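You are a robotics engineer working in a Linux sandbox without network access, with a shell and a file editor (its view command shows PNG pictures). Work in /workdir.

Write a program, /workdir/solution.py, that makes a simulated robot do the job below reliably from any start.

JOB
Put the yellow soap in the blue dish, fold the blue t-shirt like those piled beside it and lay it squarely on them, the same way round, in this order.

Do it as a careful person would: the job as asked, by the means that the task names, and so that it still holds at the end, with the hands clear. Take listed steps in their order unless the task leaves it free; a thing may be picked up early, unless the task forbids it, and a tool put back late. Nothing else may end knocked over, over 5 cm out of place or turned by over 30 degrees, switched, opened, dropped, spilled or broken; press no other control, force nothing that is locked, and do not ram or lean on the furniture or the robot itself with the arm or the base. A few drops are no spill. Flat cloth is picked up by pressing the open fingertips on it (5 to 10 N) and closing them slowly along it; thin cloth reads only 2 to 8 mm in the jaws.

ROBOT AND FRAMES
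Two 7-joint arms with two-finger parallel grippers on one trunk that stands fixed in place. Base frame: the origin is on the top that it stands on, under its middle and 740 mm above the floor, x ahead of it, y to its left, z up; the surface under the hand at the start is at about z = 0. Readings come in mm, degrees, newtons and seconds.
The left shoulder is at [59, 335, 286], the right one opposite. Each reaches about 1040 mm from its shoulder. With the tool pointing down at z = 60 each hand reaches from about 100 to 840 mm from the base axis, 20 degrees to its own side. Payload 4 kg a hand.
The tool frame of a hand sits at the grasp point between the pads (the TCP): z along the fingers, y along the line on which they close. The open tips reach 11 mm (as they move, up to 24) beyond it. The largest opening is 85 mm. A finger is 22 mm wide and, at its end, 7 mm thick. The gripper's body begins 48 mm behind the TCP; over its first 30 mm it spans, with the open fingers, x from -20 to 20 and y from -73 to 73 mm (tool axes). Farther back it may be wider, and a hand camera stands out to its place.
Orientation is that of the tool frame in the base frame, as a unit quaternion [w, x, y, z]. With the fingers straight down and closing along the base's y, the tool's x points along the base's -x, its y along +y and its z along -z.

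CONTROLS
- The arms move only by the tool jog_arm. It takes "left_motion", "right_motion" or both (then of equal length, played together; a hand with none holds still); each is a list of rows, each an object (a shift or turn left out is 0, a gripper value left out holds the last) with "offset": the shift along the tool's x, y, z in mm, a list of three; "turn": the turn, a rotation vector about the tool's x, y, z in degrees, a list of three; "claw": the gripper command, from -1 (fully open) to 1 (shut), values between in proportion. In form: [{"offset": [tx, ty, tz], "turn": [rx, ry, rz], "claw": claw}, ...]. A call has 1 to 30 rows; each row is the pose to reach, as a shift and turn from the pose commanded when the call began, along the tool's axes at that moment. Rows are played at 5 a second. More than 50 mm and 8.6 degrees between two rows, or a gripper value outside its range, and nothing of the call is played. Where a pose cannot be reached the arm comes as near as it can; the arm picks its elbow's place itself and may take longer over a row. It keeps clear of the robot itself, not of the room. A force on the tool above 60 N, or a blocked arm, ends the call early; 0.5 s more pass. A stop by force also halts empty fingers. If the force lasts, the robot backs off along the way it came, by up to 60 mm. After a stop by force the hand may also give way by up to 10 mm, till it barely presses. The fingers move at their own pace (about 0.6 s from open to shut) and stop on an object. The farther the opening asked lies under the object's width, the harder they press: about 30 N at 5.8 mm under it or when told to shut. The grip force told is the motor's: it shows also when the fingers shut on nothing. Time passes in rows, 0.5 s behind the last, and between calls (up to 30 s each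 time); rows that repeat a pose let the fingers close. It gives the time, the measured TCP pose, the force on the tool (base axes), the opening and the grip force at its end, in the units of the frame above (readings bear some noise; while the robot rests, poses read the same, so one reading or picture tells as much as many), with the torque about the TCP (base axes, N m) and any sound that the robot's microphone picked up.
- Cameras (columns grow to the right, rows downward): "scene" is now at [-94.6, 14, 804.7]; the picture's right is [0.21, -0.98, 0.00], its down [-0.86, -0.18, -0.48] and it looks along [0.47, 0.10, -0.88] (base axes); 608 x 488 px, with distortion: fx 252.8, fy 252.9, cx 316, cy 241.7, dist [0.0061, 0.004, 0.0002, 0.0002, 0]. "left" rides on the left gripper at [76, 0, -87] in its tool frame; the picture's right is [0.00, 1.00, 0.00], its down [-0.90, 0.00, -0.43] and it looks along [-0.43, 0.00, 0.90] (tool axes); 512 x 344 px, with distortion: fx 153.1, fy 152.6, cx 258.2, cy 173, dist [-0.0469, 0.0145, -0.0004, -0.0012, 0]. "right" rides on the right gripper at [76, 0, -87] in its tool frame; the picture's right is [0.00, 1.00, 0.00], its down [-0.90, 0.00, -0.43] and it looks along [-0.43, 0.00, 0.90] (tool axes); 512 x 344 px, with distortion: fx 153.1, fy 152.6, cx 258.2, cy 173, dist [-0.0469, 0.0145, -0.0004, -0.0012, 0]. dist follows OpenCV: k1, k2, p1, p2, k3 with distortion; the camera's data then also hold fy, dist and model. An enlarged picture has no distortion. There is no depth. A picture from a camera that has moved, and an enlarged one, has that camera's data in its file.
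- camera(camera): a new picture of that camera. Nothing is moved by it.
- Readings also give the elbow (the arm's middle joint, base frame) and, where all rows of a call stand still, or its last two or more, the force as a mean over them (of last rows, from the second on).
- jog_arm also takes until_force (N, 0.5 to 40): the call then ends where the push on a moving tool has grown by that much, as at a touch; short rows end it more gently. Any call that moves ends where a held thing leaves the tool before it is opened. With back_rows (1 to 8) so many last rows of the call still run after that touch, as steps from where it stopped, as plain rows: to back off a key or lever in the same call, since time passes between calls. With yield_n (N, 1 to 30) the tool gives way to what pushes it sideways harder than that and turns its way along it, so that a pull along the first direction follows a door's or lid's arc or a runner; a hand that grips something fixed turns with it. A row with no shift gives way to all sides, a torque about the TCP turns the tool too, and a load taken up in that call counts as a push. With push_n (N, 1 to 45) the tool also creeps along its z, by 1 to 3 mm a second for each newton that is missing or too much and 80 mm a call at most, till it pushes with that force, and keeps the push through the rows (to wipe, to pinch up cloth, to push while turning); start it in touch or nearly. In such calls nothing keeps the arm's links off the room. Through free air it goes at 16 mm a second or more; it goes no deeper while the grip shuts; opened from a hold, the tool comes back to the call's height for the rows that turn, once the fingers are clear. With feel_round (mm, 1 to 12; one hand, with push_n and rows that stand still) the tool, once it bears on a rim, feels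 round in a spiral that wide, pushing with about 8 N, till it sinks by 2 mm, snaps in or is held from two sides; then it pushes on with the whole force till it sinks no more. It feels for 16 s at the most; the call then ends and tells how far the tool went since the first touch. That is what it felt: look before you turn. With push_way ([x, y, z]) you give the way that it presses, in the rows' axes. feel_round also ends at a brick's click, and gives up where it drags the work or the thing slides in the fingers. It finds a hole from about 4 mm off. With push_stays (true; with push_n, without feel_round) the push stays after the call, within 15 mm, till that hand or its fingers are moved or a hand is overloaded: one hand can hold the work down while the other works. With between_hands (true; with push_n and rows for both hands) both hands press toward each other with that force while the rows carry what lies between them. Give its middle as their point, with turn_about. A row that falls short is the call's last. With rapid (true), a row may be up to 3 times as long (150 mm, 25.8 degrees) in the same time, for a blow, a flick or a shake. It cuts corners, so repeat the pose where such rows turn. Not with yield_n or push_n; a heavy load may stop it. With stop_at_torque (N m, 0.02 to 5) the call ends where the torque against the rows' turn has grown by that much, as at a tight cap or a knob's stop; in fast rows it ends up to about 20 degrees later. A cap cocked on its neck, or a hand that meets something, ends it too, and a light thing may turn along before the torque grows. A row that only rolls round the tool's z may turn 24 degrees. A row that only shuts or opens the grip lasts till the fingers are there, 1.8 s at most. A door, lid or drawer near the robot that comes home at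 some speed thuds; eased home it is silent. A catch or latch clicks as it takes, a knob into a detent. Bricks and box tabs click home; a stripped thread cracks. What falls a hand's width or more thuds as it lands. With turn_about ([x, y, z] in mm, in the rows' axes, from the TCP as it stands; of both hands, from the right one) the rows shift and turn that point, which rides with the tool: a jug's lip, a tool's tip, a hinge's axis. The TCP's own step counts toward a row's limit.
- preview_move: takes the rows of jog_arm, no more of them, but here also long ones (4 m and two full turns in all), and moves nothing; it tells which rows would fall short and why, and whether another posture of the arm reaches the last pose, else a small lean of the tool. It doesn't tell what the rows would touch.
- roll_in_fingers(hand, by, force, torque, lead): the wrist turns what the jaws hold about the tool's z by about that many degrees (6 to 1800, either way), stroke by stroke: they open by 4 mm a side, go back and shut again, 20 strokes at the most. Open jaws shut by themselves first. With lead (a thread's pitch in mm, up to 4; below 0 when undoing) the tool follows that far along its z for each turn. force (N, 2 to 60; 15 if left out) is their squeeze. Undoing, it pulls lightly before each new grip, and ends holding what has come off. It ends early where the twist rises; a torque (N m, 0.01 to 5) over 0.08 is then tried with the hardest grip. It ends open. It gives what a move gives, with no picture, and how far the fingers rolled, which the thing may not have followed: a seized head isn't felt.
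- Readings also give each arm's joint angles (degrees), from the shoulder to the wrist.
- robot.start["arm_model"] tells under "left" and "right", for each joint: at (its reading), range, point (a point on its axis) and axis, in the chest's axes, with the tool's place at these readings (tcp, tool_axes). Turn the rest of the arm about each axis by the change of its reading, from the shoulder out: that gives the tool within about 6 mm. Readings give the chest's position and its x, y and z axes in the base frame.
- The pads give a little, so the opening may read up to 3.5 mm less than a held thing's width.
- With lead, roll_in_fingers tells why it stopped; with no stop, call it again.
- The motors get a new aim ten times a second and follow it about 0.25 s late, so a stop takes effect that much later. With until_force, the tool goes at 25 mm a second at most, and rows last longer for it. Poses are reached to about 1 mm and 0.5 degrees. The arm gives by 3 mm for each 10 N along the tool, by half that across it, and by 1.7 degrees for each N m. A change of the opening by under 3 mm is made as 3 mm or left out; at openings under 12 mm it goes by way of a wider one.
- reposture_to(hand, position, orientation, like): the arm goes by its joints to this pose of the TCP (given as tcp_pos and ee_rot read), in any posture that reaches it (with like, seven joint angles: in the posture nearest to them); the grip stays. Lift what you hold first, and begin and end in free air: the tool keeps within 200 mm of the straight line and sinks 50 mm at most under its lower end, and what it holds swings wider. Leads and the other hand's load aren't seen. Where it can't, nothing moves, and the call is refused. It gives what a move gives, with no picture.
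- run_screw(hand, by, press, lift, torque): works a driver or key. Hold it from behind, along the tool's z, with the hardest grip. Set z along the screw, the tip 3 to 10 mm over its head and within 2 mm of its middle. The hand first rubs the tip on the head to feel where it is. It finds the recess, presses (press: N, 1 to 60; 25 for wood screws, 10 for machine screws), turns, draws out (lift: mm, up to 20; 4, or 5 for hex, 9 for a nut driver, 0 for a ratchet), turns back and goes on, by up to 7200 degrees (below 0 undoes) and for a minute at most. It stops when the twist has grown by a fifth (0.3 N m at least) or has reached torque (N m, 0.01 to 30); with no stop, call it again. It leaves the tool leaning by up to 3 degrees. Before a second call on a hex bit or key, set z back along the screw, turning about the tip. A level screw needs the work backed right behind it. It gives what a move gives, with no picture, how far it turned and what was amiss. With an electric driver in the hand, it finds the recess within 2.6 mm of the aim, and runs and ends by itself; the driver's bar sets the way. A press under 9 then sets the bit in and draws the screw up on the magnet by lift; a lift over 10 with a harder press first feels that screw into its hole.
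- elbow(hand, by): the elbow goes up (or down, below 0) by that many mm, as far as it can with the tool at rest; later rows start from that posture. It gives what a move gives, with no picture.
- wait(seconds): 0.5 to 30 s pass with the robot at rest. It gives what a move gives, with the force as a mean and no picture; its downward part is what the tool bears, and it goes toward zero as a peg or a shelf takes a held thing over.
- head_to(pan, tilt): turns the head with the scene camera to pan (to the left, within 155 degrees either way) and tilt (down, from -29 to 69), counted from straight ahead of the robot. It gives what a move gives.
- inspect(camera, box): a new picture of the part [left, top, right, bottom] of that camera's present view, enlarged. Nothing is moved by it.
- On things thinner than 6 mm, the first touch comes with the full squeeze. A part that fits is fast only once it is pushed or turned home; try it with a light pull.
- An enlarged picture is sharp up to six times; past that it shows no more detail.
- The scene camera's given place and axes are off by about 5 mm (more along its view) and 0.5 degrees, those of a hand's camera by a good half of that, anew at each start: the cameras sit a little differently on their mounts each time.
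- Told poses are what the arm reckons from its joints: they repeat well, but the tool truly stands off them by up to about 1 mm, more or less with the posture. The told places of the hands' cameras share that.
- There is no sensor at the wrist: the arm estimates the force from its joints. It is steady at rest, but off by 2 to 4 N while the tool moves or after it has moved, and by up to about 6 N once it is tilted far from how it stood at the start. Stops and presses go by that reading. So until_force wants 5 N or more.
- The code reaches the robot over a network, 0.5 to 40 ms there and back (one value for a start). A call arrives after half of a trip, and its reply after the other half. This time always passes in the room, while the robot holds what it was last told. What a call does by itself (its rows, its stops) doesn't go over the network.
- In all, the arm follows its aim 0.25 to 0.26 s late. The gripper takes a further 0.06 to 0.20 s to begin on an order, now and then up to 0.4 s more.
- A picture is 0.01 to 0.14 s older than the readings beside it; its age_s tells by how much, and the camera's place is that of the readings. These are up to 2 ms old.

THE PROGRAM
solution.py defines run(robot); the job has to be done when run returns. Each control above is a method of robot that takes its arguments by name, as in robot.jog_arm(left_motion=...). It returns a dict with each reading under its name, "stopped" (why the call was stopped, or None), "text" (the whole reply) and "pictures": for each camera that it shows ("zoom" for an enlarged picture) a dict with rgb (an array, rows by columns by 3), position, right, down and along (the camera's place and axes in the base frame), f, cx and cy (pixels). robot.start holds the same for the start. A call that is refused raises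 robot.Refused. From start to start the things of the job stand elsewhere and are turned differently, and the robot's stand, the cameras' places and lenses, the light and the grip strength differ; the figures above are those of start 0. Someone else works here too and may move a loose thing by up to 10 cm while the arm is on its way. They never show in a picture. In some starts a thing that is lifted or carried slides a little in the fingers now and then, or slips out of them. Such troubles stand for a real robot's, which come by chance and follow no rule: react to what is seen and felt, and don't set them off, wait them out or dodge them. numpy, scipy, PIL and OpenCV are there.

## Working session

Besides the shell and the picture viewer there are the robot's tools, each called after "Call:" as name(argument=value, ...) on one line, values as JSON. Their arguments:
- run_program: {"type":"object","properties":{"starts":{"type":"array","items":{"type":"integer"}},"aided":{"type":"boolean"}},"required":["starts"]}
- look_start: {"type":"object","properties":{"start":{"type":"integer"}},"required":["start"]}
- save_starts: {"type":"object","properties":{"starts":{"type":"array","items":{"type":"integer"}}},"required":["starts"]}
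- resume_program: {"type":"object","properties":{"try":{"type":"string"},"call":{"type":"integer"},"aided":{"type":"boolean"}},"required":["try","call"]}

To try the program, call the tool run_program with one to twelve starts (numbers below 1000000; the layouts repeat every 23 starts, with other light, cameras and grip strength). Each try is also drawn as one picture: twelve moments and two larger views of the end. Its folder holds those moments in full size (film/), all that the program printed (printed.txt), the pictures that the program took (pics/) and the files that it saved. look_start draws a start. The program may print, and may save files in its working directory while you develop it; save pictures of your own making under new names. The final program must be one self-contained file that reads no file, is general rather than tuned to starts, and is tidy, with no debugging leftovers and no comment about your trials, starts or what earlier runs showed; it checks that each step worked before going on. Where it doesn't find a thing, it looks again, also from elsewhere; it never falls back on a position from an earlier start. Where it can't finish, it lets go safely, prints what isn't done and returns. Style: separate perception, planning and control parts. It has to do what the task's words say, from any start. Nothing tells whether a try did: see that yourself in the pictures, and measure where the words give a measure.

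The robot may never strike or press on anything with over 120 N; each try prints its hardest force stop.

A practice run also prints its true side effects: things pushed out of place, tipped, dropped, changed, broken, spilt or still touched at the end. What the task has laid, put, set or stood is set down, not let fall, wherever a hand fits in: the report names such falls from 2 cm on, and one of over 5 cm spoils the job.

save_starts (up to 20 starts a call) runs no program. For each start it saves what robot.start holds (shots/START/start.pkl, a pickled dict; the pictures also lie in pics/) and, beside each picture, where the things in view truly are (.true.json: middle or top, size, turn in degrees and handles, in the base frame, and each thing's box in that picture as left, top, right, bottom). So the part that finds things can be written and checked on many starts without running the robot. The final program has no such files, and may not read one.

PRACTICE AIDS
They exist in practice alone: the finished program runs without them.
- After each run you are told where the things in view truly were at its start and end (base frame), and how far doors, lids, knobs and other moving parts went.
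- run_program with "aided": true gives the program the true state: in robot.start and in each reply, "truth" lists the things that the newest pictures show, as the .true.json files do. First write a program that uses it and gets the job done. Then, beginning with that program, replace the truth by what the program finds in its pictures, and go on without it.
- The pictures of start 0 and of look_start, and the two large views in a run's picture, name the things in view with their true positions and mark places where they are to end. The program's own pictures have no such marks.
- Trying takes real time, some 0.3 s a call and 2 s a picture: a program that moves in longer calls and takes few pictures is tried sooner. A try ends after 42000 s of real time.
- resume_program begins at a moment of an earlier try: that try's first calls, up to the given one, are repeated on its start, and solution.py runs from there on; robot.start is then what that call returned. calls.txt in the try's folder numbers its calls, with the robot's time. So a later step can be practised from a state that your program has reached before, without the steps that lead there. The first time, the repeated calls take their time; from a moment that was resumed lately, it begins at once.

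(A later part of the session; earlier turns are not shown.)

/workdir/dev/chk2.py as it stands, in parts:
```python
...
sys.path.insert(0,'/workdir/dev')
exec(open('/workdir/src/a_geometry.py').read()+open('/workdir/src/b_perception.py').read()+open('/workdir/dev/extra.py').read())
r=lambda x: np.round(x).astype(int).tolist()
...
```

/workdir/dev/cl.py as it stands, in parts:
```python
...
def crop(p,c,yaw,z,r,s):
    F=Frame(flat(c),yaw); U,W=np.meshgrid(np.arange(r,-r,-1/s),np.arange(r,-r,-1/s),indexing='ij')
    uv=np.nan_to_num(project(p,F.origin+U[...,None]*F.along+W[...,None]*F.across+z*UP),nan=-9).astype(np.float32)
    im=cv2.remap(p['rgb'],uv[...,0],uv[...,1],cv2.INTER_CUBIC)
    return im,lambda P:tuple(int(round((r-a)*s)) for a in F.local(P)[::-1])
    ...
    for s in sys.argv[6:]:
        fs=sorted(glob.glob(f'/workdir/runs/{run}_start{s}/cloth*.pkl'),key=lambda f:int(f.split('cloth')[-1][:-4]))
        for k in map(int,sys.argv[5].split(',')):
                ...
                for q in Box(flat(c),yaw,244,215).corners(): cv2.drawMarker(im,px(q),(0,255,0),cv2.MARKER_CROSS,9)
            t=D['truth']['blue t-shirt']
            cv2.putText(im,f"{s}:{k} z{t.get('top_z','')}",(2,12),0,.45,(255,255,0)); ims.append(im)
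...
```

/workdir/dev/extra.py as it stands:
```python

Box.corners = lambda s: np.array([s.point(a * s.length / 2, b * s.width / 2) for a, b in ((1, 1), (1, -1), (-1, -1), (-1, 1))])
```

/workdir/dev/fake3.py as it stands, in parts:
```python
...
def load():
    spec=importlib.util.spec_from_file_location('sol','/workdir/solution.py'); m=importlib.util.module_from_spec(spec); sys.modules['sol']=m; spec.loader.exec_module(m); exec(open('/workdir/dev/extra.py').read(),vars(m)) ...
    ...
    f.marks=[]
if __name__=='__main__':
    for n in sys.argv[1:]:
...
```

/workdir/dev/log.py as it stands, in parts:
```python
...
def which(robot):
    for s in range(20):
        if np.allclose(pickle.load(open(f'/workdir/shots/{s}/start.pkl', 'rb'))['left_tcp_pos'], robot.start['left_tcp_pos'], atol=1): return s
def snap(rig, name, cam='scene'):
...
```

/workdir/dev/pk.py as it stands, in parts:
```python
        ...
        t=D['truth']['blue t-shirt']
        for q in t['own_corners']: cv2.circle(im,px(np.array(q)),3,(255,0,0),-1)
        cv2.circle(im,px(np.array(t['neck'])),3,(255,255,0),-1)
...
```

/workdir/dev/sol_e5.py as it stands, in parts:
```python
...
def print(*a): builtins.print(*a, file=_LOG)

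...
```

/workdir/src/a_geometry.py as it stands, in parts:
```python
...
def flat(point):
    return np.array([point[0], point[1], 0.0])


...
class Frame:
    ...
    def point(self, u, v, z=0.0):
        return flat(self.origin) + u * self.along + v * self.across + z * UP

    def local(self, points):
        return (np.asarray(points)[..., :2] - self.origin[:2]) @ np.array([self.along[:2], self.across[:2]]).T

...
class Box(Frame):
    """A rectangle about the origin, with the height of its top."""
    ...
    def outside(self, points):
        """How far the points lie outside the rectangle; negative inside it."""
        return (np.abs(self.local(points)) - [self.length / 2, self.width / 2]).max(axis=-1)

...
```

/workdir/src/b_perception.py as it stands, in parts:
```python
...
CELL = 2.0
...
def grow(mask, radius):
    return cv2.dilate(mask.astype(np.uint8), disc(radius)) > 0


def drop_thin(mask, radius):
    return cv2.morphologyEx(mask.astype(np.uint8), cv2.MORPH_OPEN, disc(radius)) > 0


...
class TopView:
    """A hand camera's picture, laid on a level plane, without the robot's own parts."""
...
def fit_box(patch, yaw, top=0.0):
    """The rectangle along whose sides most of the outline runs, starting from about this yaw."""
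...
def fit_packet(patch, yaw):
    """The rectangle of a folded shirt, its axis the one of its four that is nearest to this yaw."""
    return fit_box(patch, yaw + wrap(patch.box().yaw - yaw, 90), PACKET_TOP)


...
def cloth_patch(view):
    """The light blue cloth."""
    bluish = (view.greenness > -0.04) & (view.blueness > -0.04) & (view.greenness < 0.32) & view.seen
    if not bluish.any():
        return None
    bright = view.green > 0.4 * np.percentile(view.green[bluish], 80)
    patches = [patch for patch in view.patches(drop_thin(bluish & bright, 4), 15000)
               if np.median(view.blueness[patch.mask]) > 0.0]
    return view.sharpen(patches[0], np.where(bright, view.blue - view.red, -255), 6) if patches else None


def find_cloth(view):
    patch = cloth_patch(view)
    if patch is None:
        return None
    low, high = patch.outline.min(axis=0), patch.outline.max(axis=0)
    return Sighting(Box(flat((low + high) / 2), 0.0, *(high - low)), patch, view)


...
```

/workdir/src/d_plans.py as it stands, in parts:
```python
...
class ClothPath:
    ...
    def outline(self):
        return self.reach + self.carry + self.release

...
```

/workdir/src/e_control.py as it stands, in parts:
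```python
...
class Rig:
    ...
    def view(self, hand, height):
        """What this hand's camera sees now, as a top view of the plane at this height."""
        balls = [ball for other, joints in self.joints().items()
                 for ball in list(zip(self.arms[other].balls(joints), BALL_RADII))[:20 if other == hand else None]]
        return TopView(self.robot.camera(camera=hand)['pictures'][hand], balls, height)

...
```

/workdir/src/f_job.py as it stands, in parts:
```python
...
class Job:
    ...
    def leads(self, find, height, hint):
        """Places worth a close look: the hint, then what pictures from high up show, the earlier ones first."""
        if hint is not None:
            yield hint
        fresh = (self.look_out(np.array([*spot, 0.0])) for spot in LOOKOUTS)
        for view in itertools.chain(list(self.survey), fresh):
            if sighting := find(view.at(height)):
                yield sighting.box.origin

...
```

View /workdir/dev/m.png

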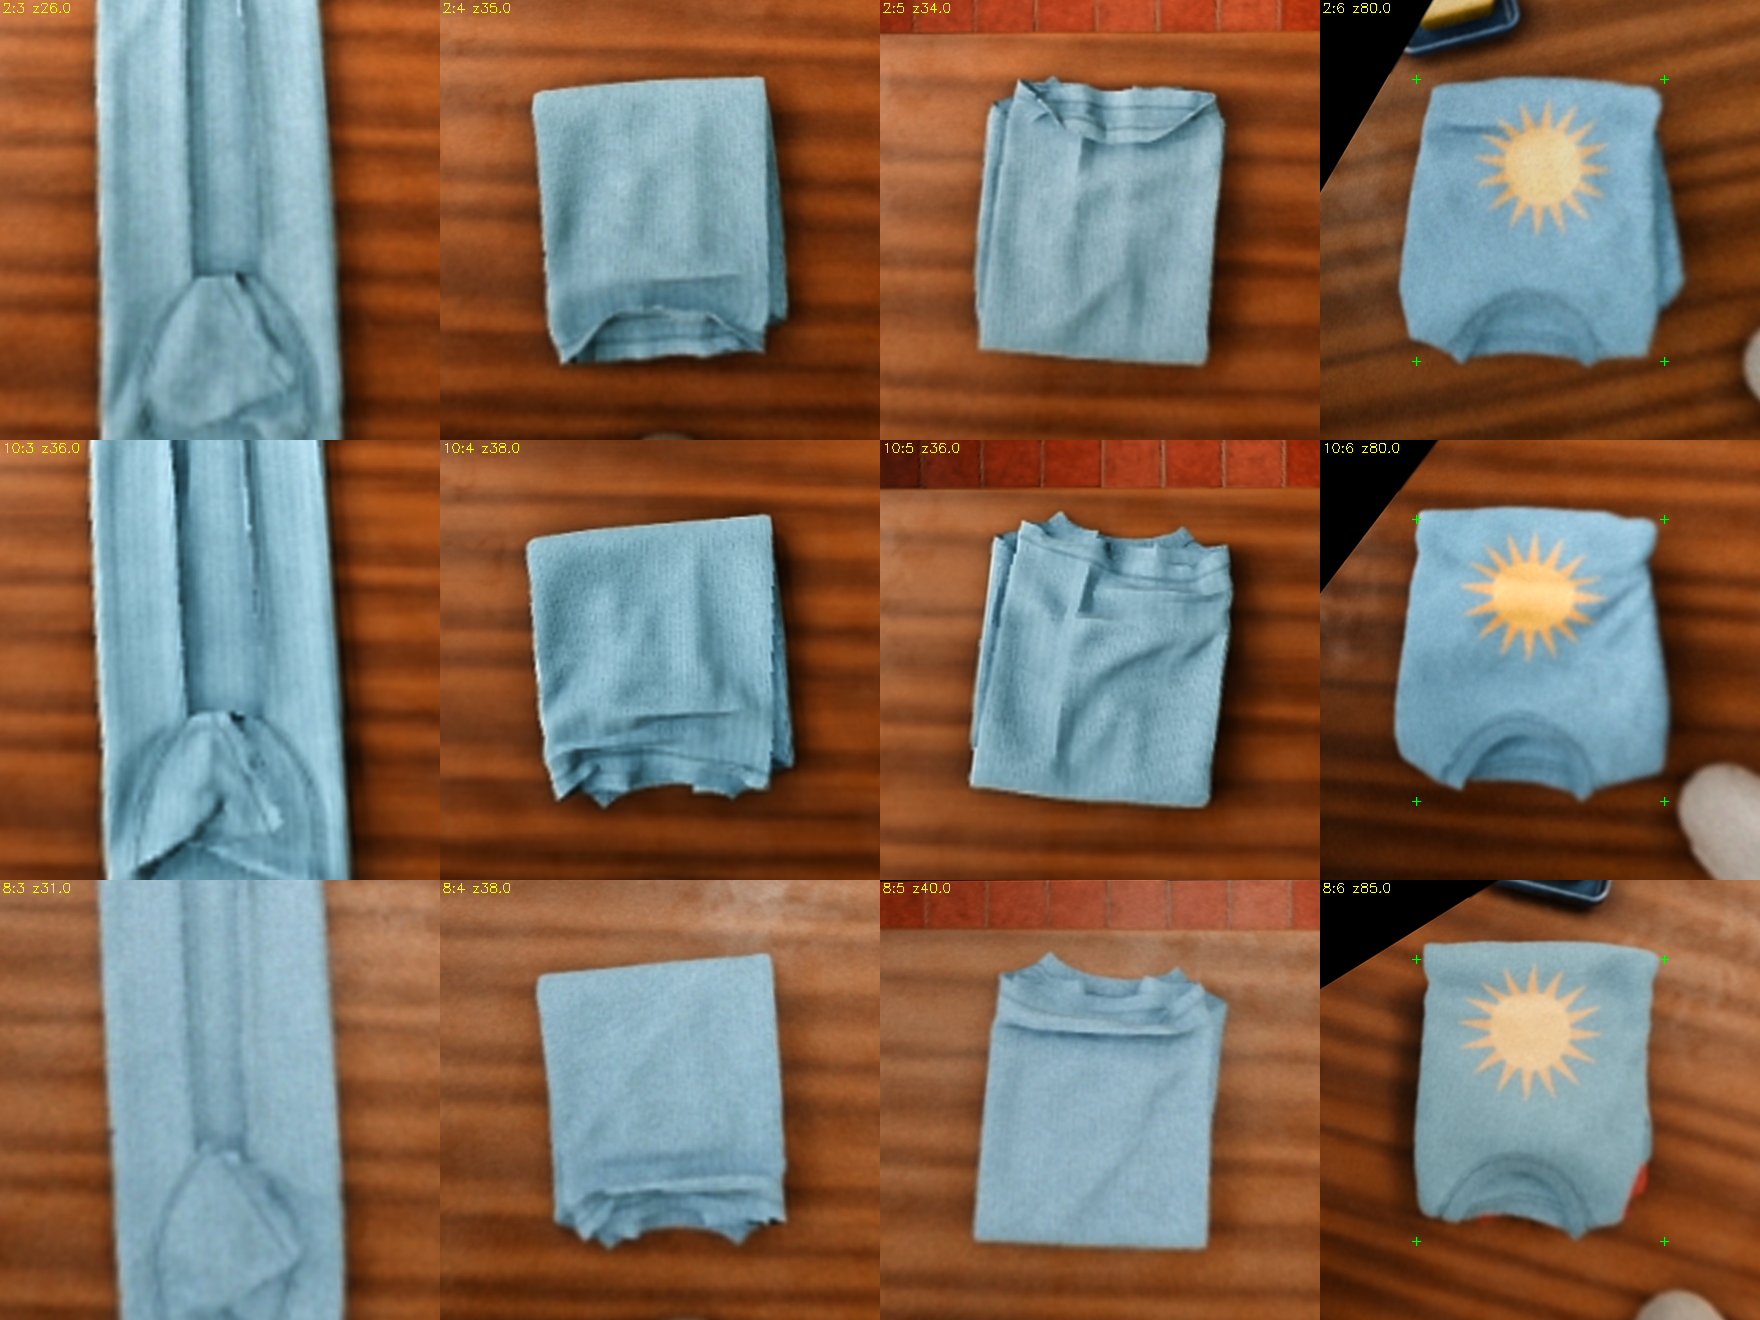

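```bash
cd /workdir; cat > dev/hemv.py <<'EOF'
"""hemv.py RUN:start...: the picture after the hem fold in the frame of the strip before it, with the strip's outline"""
import sys; sys.path.insert(0,'/workdir/dev')
from cl import *
ims=[]; size,r=300,150
for a in sys.argv[1:]:
    run,s=a.split(':'); d=f'/workdir/runs/{run}_start{s}/'
    E=pickle.load(open(d+'cloth3.pkl','rb')); T=find_cloth(TopView(E['picture'],E['balls'],6)); st=fit_box(T.patch,4)
    D=pickle.load(open(d+'cloth4.pkl','rb')); S=find_cloth(TopView(D['picture'],D['balls'],12)); b=fit_packet(S.patch,0)
    c=st.point(st.local(b.origin)[0],0)
    im,px=crop(D['picture'],c,st.yaw,14,r,size/2/r); im=cv2.resize(im,(size,size))
    g=im.astype(np.float32); m=np.percentile(g[size//3:2*size//3,size//3:2*size//3,1],70); im=np.clip(255*(g/m*0.8)**2,0,255).astype(np.uint8)
    for q in T.patch.outline[::5]: cv2.circle(im,px(np.r_[q,0]+50*st.along),0,(0,255,0),-1)
    n0,n1=(st.local(np.array(X['truth']['blue t-shirt']['neck'])) for X in (E,D)); h0,h1=(st.local(np.array(X['truth']['blue t-shirt']['own_corners'][:2])).mean(0) for X in (E,D))
    print(a,'neck moved',np.round(n1-n0),'hem moved',round(h1[1]-h0[1]),'packet v',round(st.local(b.origin)[1]),'dyaw',round(b.yaw-st.yaw,1),'strip yaw',round(st.yaw,1))
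    cv2.putText(im,a,(2,12),0,.45,(255,255,0)); ims.append(im)
while len(ims)%6: ims.append(ims[0]*0)
cv2.imwrite('/workdir/dev/m.png',np.vstack([np.hstack(ims[i:i+6]) for i in range(0,len(ims),6)])[:,:,::-1])
EOF
python dev/hemv.py $(for s in 1 3 4 5 7 10 12 15 16 17 18 19; do echo 020:$s; done) $(for s in 0 2 5 6 8 10 11 13 14 16 17 19; do echo 021:$s; done)
```

```text
020:1 neck moved [53. -4.] hem moved -1 packet v -1 dyaw 0.5 strip yaw 2.8
020:3 neck moved [53. -8.] hem moved 0 packet v -2 dyaw 2.3 strip yaw 2.9
020:4 neck moved [52.  6.] hem moved -8 packet v 10 dyaw 0.7 strip yaw 3.0
020:5 neck moved [49.  6.] hem moved -4 packet v 2 dyaw 0.3 strip yaw 3.9
020:7 neck moved [ 52. -13.] hem moved -5 packet v -6 dyaw 1.7 strip yaw 4.5
020:10 neck moved [53. -3.] hem moved -4 packet v 1 dyaw 2.0 strip yaw 2.5
020:12 neck moved [49.  4.] hem moved -3 packet v 5 dyaw -0.2 strip yaw 4.1
020:15 neck moved [53. -4.] hem moved 5 packet v 1 dyaw -0.6 strip yaw 3.0
020:16 neck moved [51. -2.] hem moved -1 packet v 3 dyaw 1.6 strip yaw 3.3
020:17 neck moved [51.  3.] hem moved 0 packet v 2 dyaw -0.3 strip yaw 2.8
020:18 neck moved [47.  4.] hem moved -3 packet v 4 dyaw -0.8 strip yaw 4.0
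020:19 neck moved [51. -3.] hem moved 0 packet v 0 dyaw 0.6 strip yaw 4.1
021:0 neck moved [51.  9.] hem moved 6 packet v 5 dyaw -1.3 strip yaw 2.2
021:2 neck moved [ 49. -13.] hem moved -6 packet v -5 dyaw 1.7 strip yaw 2.1
021:5 neck moved [46. -4.] hem moved 6 packet v 1 dyaw -2.8 strip yaw 5.4
021:6 neck moved [53. -0.] hem moved -3 packet v 0 dyaw 0.5 strip yaw 2.3
021:8 neck moved [49. 10.] hem moved 14 packet v 7 dyaw 1.3 strip yaw 3.1
021:10 neck moved [ 51. -11.] hem moved 2 packet v -4 dyaw 2.3 strip yaw 2.9
021:11 neck moved [48. 12.] hem moved 2 packet v 8 dyaw -0.3 strip yaw 2.5
021:13 neck moved [ 51. -17.] hem moved -1 packet v -7 dyaw 1.3 strip yaw 2.3
021:14 neck moved [ 54. -12.] hem moved -3 packet v -5 dyaw 0.5 strip yaw 2.9
021:16 neck moved [52. -9.] hem moved -8 packet v -2 dyaw 0.8 strip yaw 3.4
021:17 neck moved [48.  9.] hem moved 2 packet v 4 dyaw -1.7 strip yaw 7.7
021:19 neck moved [49. -1.] hem moved -4 packet v 1 dyaw 1.2 strip yaw 3.8
```

View /workdir/dev/m.png

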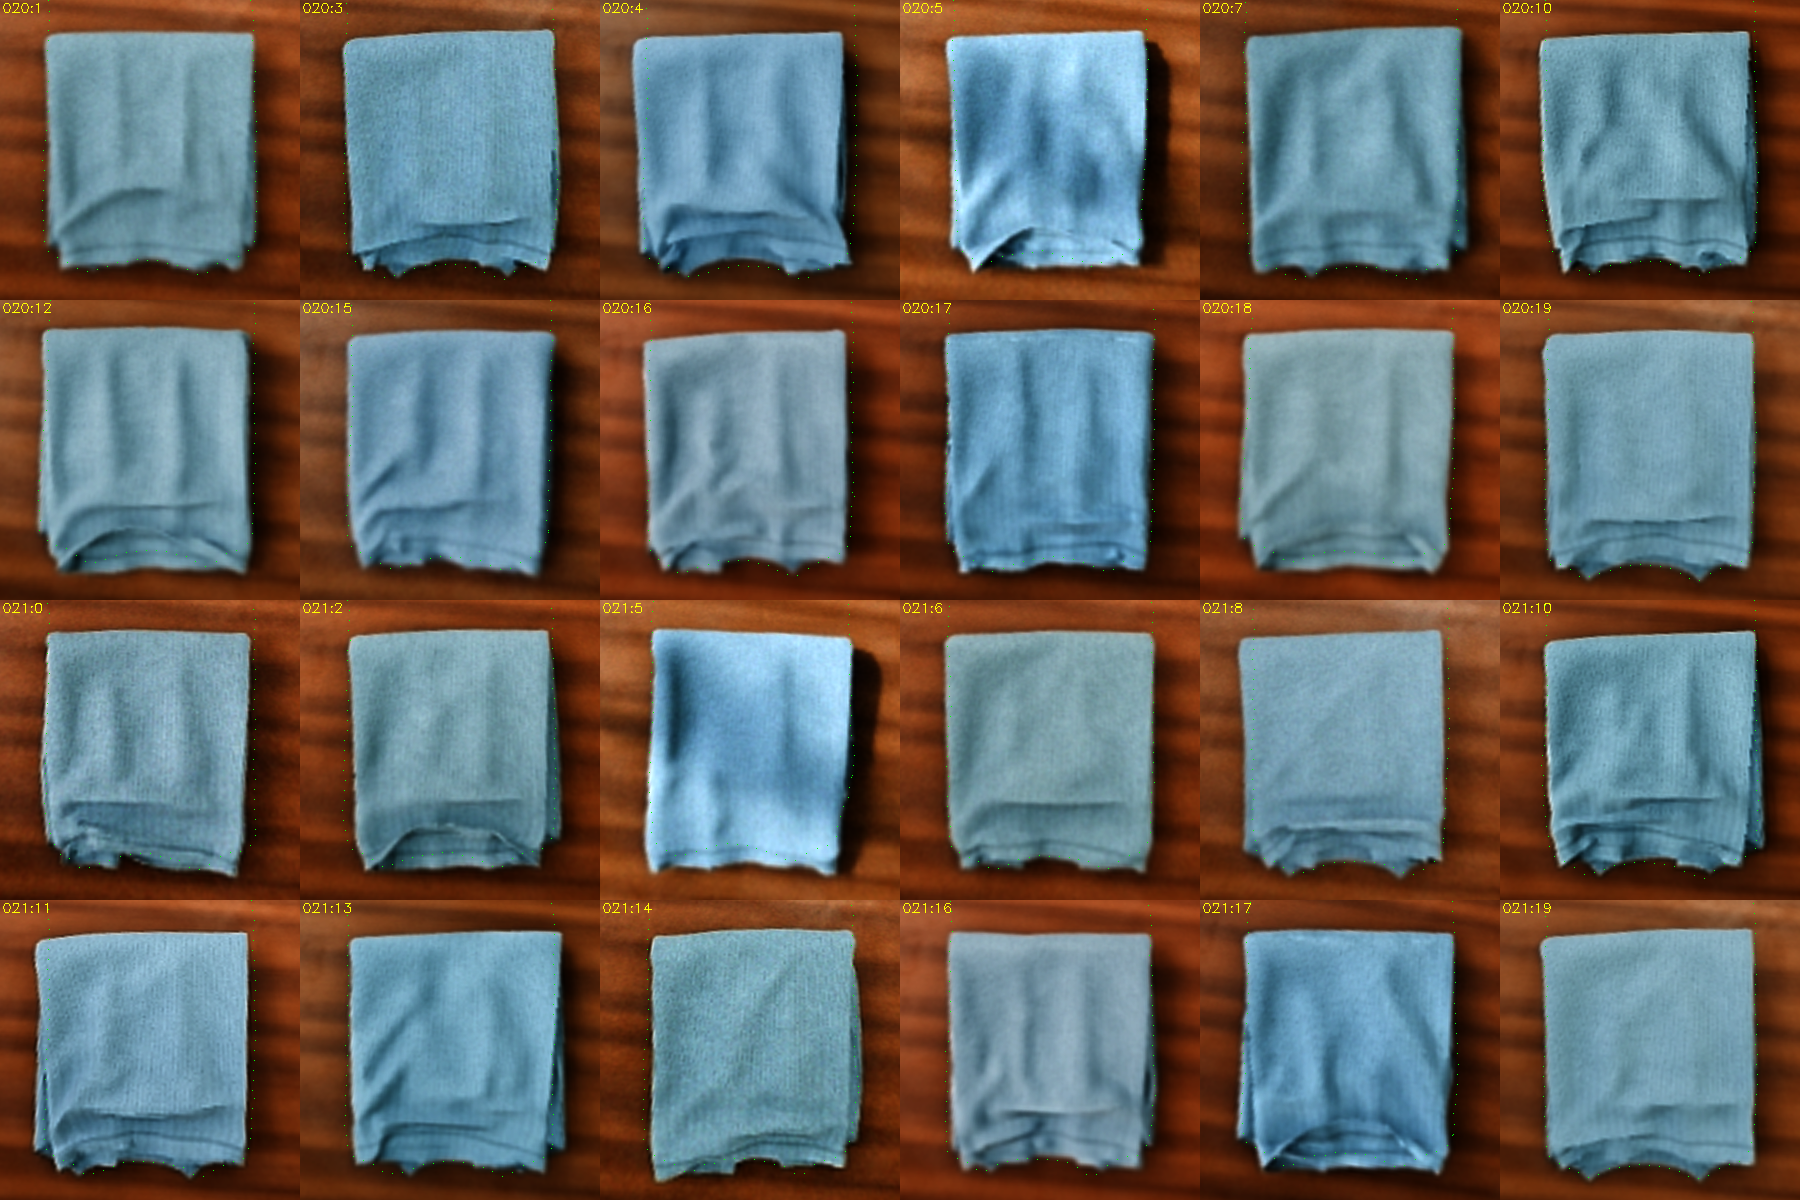

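```bash
cd /workdir; cat > /tmp/t.py <<'EOF'
import sys,pickle; sys.path.insert(0,'/workdir/dev')
exec(open('/workdir/src/a_geometry.py').read()+open('/workdir/src/b_perception.py').read())
ABOVE_FINGERS=2.0
ims=[]
for s in range(20):
    st=pickle.load(open(f'/workdir/shots/{s}/start.pkl','rb')); p=st['pictures']['scene']
    v=TopView(p,[],3,reach=760.); pa=cloth_patch(v)
    im=np.clip(np.dstack([v.blue,v.green,v.red]),0,255).astype(np.uint8)
    if pa is not None:
        for q in (pa.outline-v.corner)/CELL: im[int(q[1]),int(q[0])]=(0,0,255)
    c=((np.array([0,-330])-v.corner)/CELL).astype(int); im=im[c[1]:c[1]+370,c[0]:c[0]+320]
    im=np.ascontiguousarray(im.transpose(1,0,2)[::-1,::-1]); cv2.putText(im,f"{s} {st['head pan, tilt']} {np.round(p['position'])}",(2,12),0,.45,(0,255,255)); ims.append(im)
cv2.imwrite('/workdir/dev/m.png',np.vstack([np.hstack(ims[i:i+5]) for i in range(0,20,5)]))
EOF
python /tmp/t.py
```

```text
(no output)
```

View /workdir/dev/m.png

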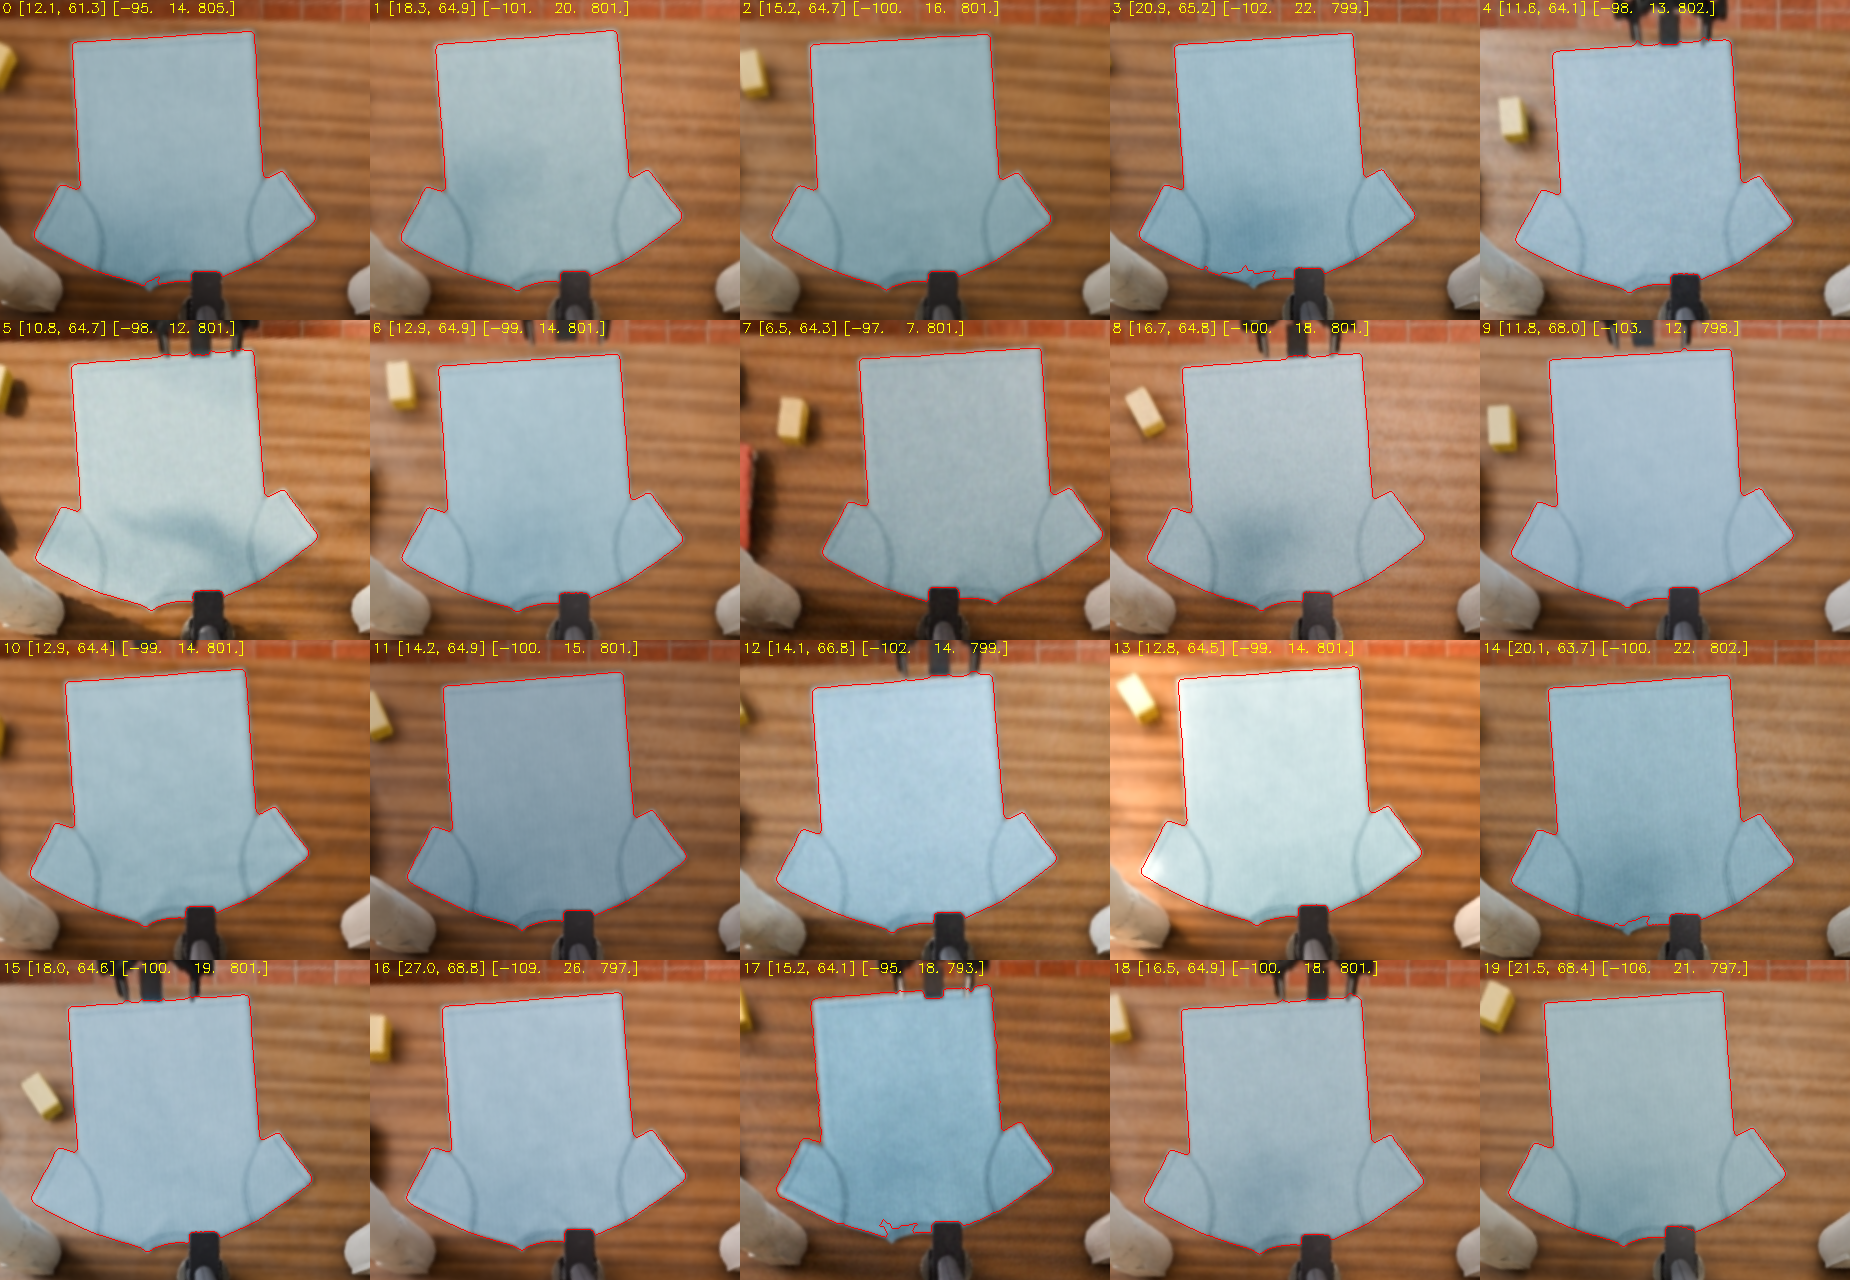

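```bash
cd /workdir; cat > /tmp/t.py <<'EOF'
import sys,pickle,glob; sys.path.insert(0,'/workdir/dev')
exec(open('/workdir/src/a_geometry.py').read()+open('/workdir/src/b_perception.py').read())
def stats(v,dish):
    m=(v.greenness>-0.04)&(v.blueness>-0.04)&v.seen; pa=cloth_patch(v); core=~grow(~pa.mask,6)&m
    table=grow(pa.mask,60)&~grow(pa.mask,20)&v.seen
    d=(dish.outside(v.cells)<-2)&v.seen&(v.blueness>0.3)
    return f"g {np.percentile(v.greenness[core],1):.2f}/{np.median(v.greenness[core]):.2f}/{np.percentile(v.greenness[core],99.5):.2f} b {np.percentile(v.blueness[core],1):.2f}/{np.median(v.blueness[core]):.2f} tab {np.percentile(v.greenness[table],75):.2f}"+(f" dish {np.median(v.greenness[d]):.2f}" if d.sum()>50 else "")
for s in range(20):
    d=sorted(glob.glob(f'/workdir/runs/0[12][0179]_start{s}/cloth6.pkl'))[-1][:-10]
    out=[]
    for k in (1,3,6):
        D=pickle.load(open(d+f'cloth{k}.pkl','rb')); t=D['truth']['blue dish']; dish=Box(flat(t['centre']),t['yaw'],120,90)
        ABOVE_FINGERS=0.12; v=TopView(D['picture'],D['balls'],D['height']); out.append(stats(v,dish))
    ABOVE_FINGERS=2; st=pickle.load(open(f'/workdir/shots/{s}/start.pkl','rb')); out.append(stats(TopView(st['pictures']['scene'],[],3,760.),dish))
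    print(s,*out,sep=' | ')
EOF
python /tmp/t.py
```

```text
0 | g 0.10/0.13/0.21 b 0.13/0.18 tab -0.39 dish 0.25 | g 0.09/0.15/0.27 b 0.12/0.20 tab -0.37 dish 0.26 | g 0.03/0.20/0.34 b 0.00/0.28 tab -0.41 dish 0.31 | g 0.10/0.15/0.30 b 0.13/0.20 tab -0.41 dish 0.43
1 | g 0.09/0.13/0.18 b 0.11/0.17 tab -0.36 dish 0.22 | g 0.09/0.15/0.23 b 0.11/0.19 tab -0.35 dish 0.21 | g 0.03/0.17/0.29 b 0.01/0.24 tab -0.38 dish 0.26 | g 0.07/0.13/0.23 b 0.08/0.15 tab -0.37 dish 0.35
2 | g 0.09/0.14/0.20 b 0.11/0.18 tab -0.38 dish 0.27 | g 0.09/0.16/0.27 b 0.11/0.20 tab -0.40 dish 0.26 | g 0.02/0.18/0.29 b -0.00/0.25 tab -0.32 dish 0.26 | g 0.12/0.18/0.28 b 0.14/0.22 tab -0.34
3 | g 0.13/0.17/0.25 b 0.19/0.24 tab -0.34 dish 0.29 | g 0.13/0.18/0.31 b 0.18/0.25 tab -0.32 dish 0.30 | g 0.03/0.18/0.32 b -0.00/0.25 tab -0.31 dish 0.26 | g 0.14/0.18/0.32 b 0.19/0.25 tab -0.32 dish 0.20
4 | g 0.12/0.17/0.22 b 0.19/0.24 tab -0.24 dish 0.21 | g 0.12/0.19/0.41 b 0.19/0.28 tab -0.27 dish 0.22 | g 0.01/0.11/0.18 b -0.01/0.16 tab -0.29 dish 0.28 | g 0.10/0.14/0.21 b 0.16/0.22 tab -0.21 dish 0.32
5 | g 0.11/0.15/0.24 b 0.16/0.23 tab -0.32 dish 0.29 | g 0.11/0.18/0.40 b 0.17/0.26 tab -0.30 dish 0.26 | g 0.05/0.17/0.34 b 0.01/0.22 tab -0.38 dish 0.29 | g 0.05/0.08/0.19 b 0.04/0.08 tab -0.35 dish 0.34
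6 | g 0.08/0.12/0.16 b 0.09/0.14 tab -0.37 dish 0.26 | g 0.08/0.13/0.22 b 0.08/0.16 tab -0.37 | g 0.00/0.11/0.22 b -0.01/0.16 tab -0.38 | g 0.09/0.14/0.23 b 0.13/0.20 tab -0.33 dish 0.25
7 | g 0.11/0.16/0.23 b 0.15/0.21 tab -0.32 dish 0.24 | g 0.10/0.18/0.38 b 0.14/0.24 tab -0.35 dish 0.25 | g 0.03/0.17/0.32 b -0.00/0.23 tab -0.39 dish 0.27 | g 0.05/0.10/0.20 b 0.06/0.13 tab -0.46 dish 0.39
8 | g 0.10/0.14/0.18 b 0.14/0.19 tab -0.29 dish 0.22 | g 0.10/0.14/0.21 b 0.14/0.19 tab -0.26 dish 0.24 | g 0.02/0.13/0.21 b -0.01/0.15 tab -0.30 dish 0.27 | g 0.05/0.09/0.20 b 0.08/0.12 tab -0.29 dish 0.34
9 | g 0.08/0.11/0.16 b 0.12/0.17 tab -0.30 dish 0.21 | g 0.07/0.12/0.23 b 0.11/0.19 tab -0.30 dish 0.22 | g 0.01/0.16/0.24 b -0.01/0.25 tab -0.30 dish 0.22 | g 0.10/0.13/0.22 b 0.16/0.21 tab -0.29 dish 0.26
10 | g 0.12/0.17/0.22 b 0.15/0.22 tab -0.40 dish 0.23 | g 0.12/0.19/0.36 b 0.15/0.25 tab -0.40 dish 0.23 | g 0.02/0.18/0.32 b -0.01/0.25 tab -0.43 dish 0.24 | g 0.10/0.15/0.24 b 0.13/0.20 tab -0.43 dish 0.36
11 | g 0.11/0.14/0.20 b 0.16/0.20 tab -0.38 dish 0.23 | g 0.11/0.16/0.25 b 0.15/0.22 tab -0.37 dish 0.25 | g 0.02/0.16/0.29 b -0.00/0.23 tab -0.40 dish 0.23 | g 0.12/0.16/0.28 b 0.19/0.24 tab -0.37 dish 0.33
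12 | g 0.09/0.13/0.18 b 0.12/0.17 tab -0.31 dish 0.25 | g 0.08/0.15/0.30 b 0.11/0.19 tab -0.31 dish 0.31 | g 0.02/0.17/0.32 b -0.01/0.23 tab -0.35 dish 0.30 | g 0.10/0.15/0.25 b 0.15/0.23 tab -0.30 dish 0.37
13 | g 0.11/0.18/0.25 b 0.16/0.25 tab -0.30 dish 0.24 | g 0.13/0.21/0.38 b 0.18/0.28 tab -0.34 dish 0.22 | g 0.01/0.13/0.21 b -0.02/0.19 tab -0.30 dish 0.29 | g 0.03/0.09/0.21 b 0.02/0.10 tab -0.41 dish 0.26
14 | g 0.13/0.16/0.22 b 0.16/0.20 tab -0.36 dish 0.27 | g 0.13/0.17/0.27 b 0.16/0.22 tab -0.34 dish 0.27 | g 0.02/0.12/0.25 b -0.01/0.16 tab -0.42 dish 0.21 | g 0.16/0.20/0.31 b 0.22/0.27 tab -0.31 dish 0.24
15 | g 0.10/0.14/0.19 b 0.16/0.21 tab -0.26 dish 0.27 | g 0.09/0.16/0.35 b 0.15/0.24 tab -0.28 dish 0.21 | g 0.01/0.13/0.23 b -0.01/0.20 tab -0.28 dish 0.31 | g 0.11/0.14/0.22 b 0.16/0.21 tab -0.21 dish 0.25
16 | g 0.06/0.11/0.15 b 0.10/0.16 tab -0.41 | g 0.05/0.11/0.25 b 0.08/0.16 tab -0.38 | g 0.03/0.17/0.27 b 0.00/0.24 tab -0.43 dish 0.25 | g 0.09/0.14/0.22 b 0.15/0.21 tab -0.38 dish 0.33
17 | g 0.14/0.20/0.27 b 0.21/0.29 tab -0.37 dish 0.21 | g 0.14/0.22/0.35 b 0.20/0.32 tab -0.41 dish 0.24 | g 0.02/0.17/0.26 b 0.00/0.25 tab -0.42 dish 0.21 | g 0.09/0.25/0.33 b 0.13/0.35 tab -0.40
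18 | g 0.06/0.10/0.14 b 0.07/0.13 tab -0.38 | g 0.06/0.11/0.18 b 0.07/0.14 tab -0.37 dish 0.22 | g 0.01/0.16/0.22 b -0.01/0.23 tab -0.34 dish 0.23 | g 0.09/0.12/0.23 b 0.12/0.17 tab -0.33 dish 0.34
19 | g 0.11/0.14/0.19 b 0.15/0.19 tab -0.32 dish 0.26 | g 0.11/0.15/0.23 b 0.14/0.20 tab -0.30 dish 0.28 | g 0.02/0.15/0.25 b -0.00/0.22 tab -0.33 dish 0.26 | g 0.11/0.14/0.27 b 0.13/0.17 tab -0.30 dish 0.23
```

```bash
cd /workdir; cat > /tmp/t.py <<'EOF'
import sys,pickle,glob; sys.path.insert(0,'/workdir/dev')
src=open('/workdir/src/a_geometry.py').read()+open('/workdir/src/b_perception.py').read()
exec(src); old=cloth_patch
G={'__name__':'__main__'}; exec(src.replace(" & (view.greenness < 0.32)",""),G); new=G['cloth_patch']
n=0
for f in sorted(glob.glob('/workdir/runs/0[12][0179]_start*/cloth*.pkl')):
    if '/010_' in f or '/011_' in f: continue
    D=pickle.load(open(f,'rb')); v=TopView(D['picture'],D['balls'],D['height']); a,b=old(v),new(v); n+=1
    d=(a.mask^b.mask); e=drop_thin(d,2).sum()*4
    if e>0 or a.whole!=b.whole: print(f[14:],'diff',d.sum()*4,'thick',e,'gain',int(b.area-a.area),a.whole,b.whole)
print(n)
EOF
python /tmp/t.py
```

```text
017_start10/cloth4.pkl diff 1148 thick 1100 gain 1148 True True
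017_start13/cloth4.pkl diff 504 thick 224 gain 504 True True
017_start15/cloth4.pkl diff 92 thick 64 gain 92 True True
017_start4/cloth4.pkl diff 148 thick 96 gain 148 True True
017_start7/cloth4.pkl diff 40 thick 32 gain 40 True True
019_start10/cloth4.pkl diff 160 thick 132 gain 160 True True
019_start13/cloth4.pkl diff 1664 thick 1588 gain 1664 True True
019_start3/cloth4.pkl diff 436 thick 400 gain 436 True True
020_start4/cloth4.pkl diff 244 thick 84 gain 244 True True
020_start5/cloth5.pkl diff 72 thick 32 gain 72 True True
021_start11/cloth4.pkl diff 52 thick 20 gain 52 True True
021_start13/cloth4.pkl diff 228 thick 160 gain 228 True True
314
```

```bash
cd /workdir; cat > /tmp/t2.py <<'EOF'
import sys,pickle,glob; sys.path.insert(0,'/workdir/dev')
src=open('/workdir/src/a_geometry.py').read()+open('/workdir/src/b_perception.py').read()
exec(src); old=cloth_patch
G={'__name__':'__main__'}; exec(src.replace(" & (view.greenness < 0.32)",""),G); new=G['cloth_patch']
ims=[]
for f in '017_start10/cloth4 017_start13/cloth4 019_start13/cloth4 019_start3/cloth4 020_start4/cloth4 021_start13/cloth4'.split():
    D=pickle.load(open(f'/workdir/runs/{f}.pkl','rb')); v=TopView(D['picture'],D['balls'],D['height']); a,b=old(v),new(v)
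    im=np.clip(np.dstack([v.blue,v.green,v.red]),0,255).astype(np.uint8); c=((a.outline.mean(0)-v.corner)/CELL).astype(int)-80
    im=cv2.resize(im[c[1]:c[1]+160,c[0]:c[0]+160],None,fx=3,fy=3,interpolation=cv2.INTER_CUBIC)
    for pa,col in ((b,(0,255,0)),(a,(0,0,255))):
        for q in ((pa.outline-v.corner)/CELL-c)*3+1: im[int(q[1]),int(q[0])]=col
    ims.append(im)
cv2.imwrite('/workdir/dev/m.png',np.vstack([np.hstack(ims[:3]),np.hstack(ims[3:])]))
EOF
python /tmp/t2.py
```

```text
(no output)
```

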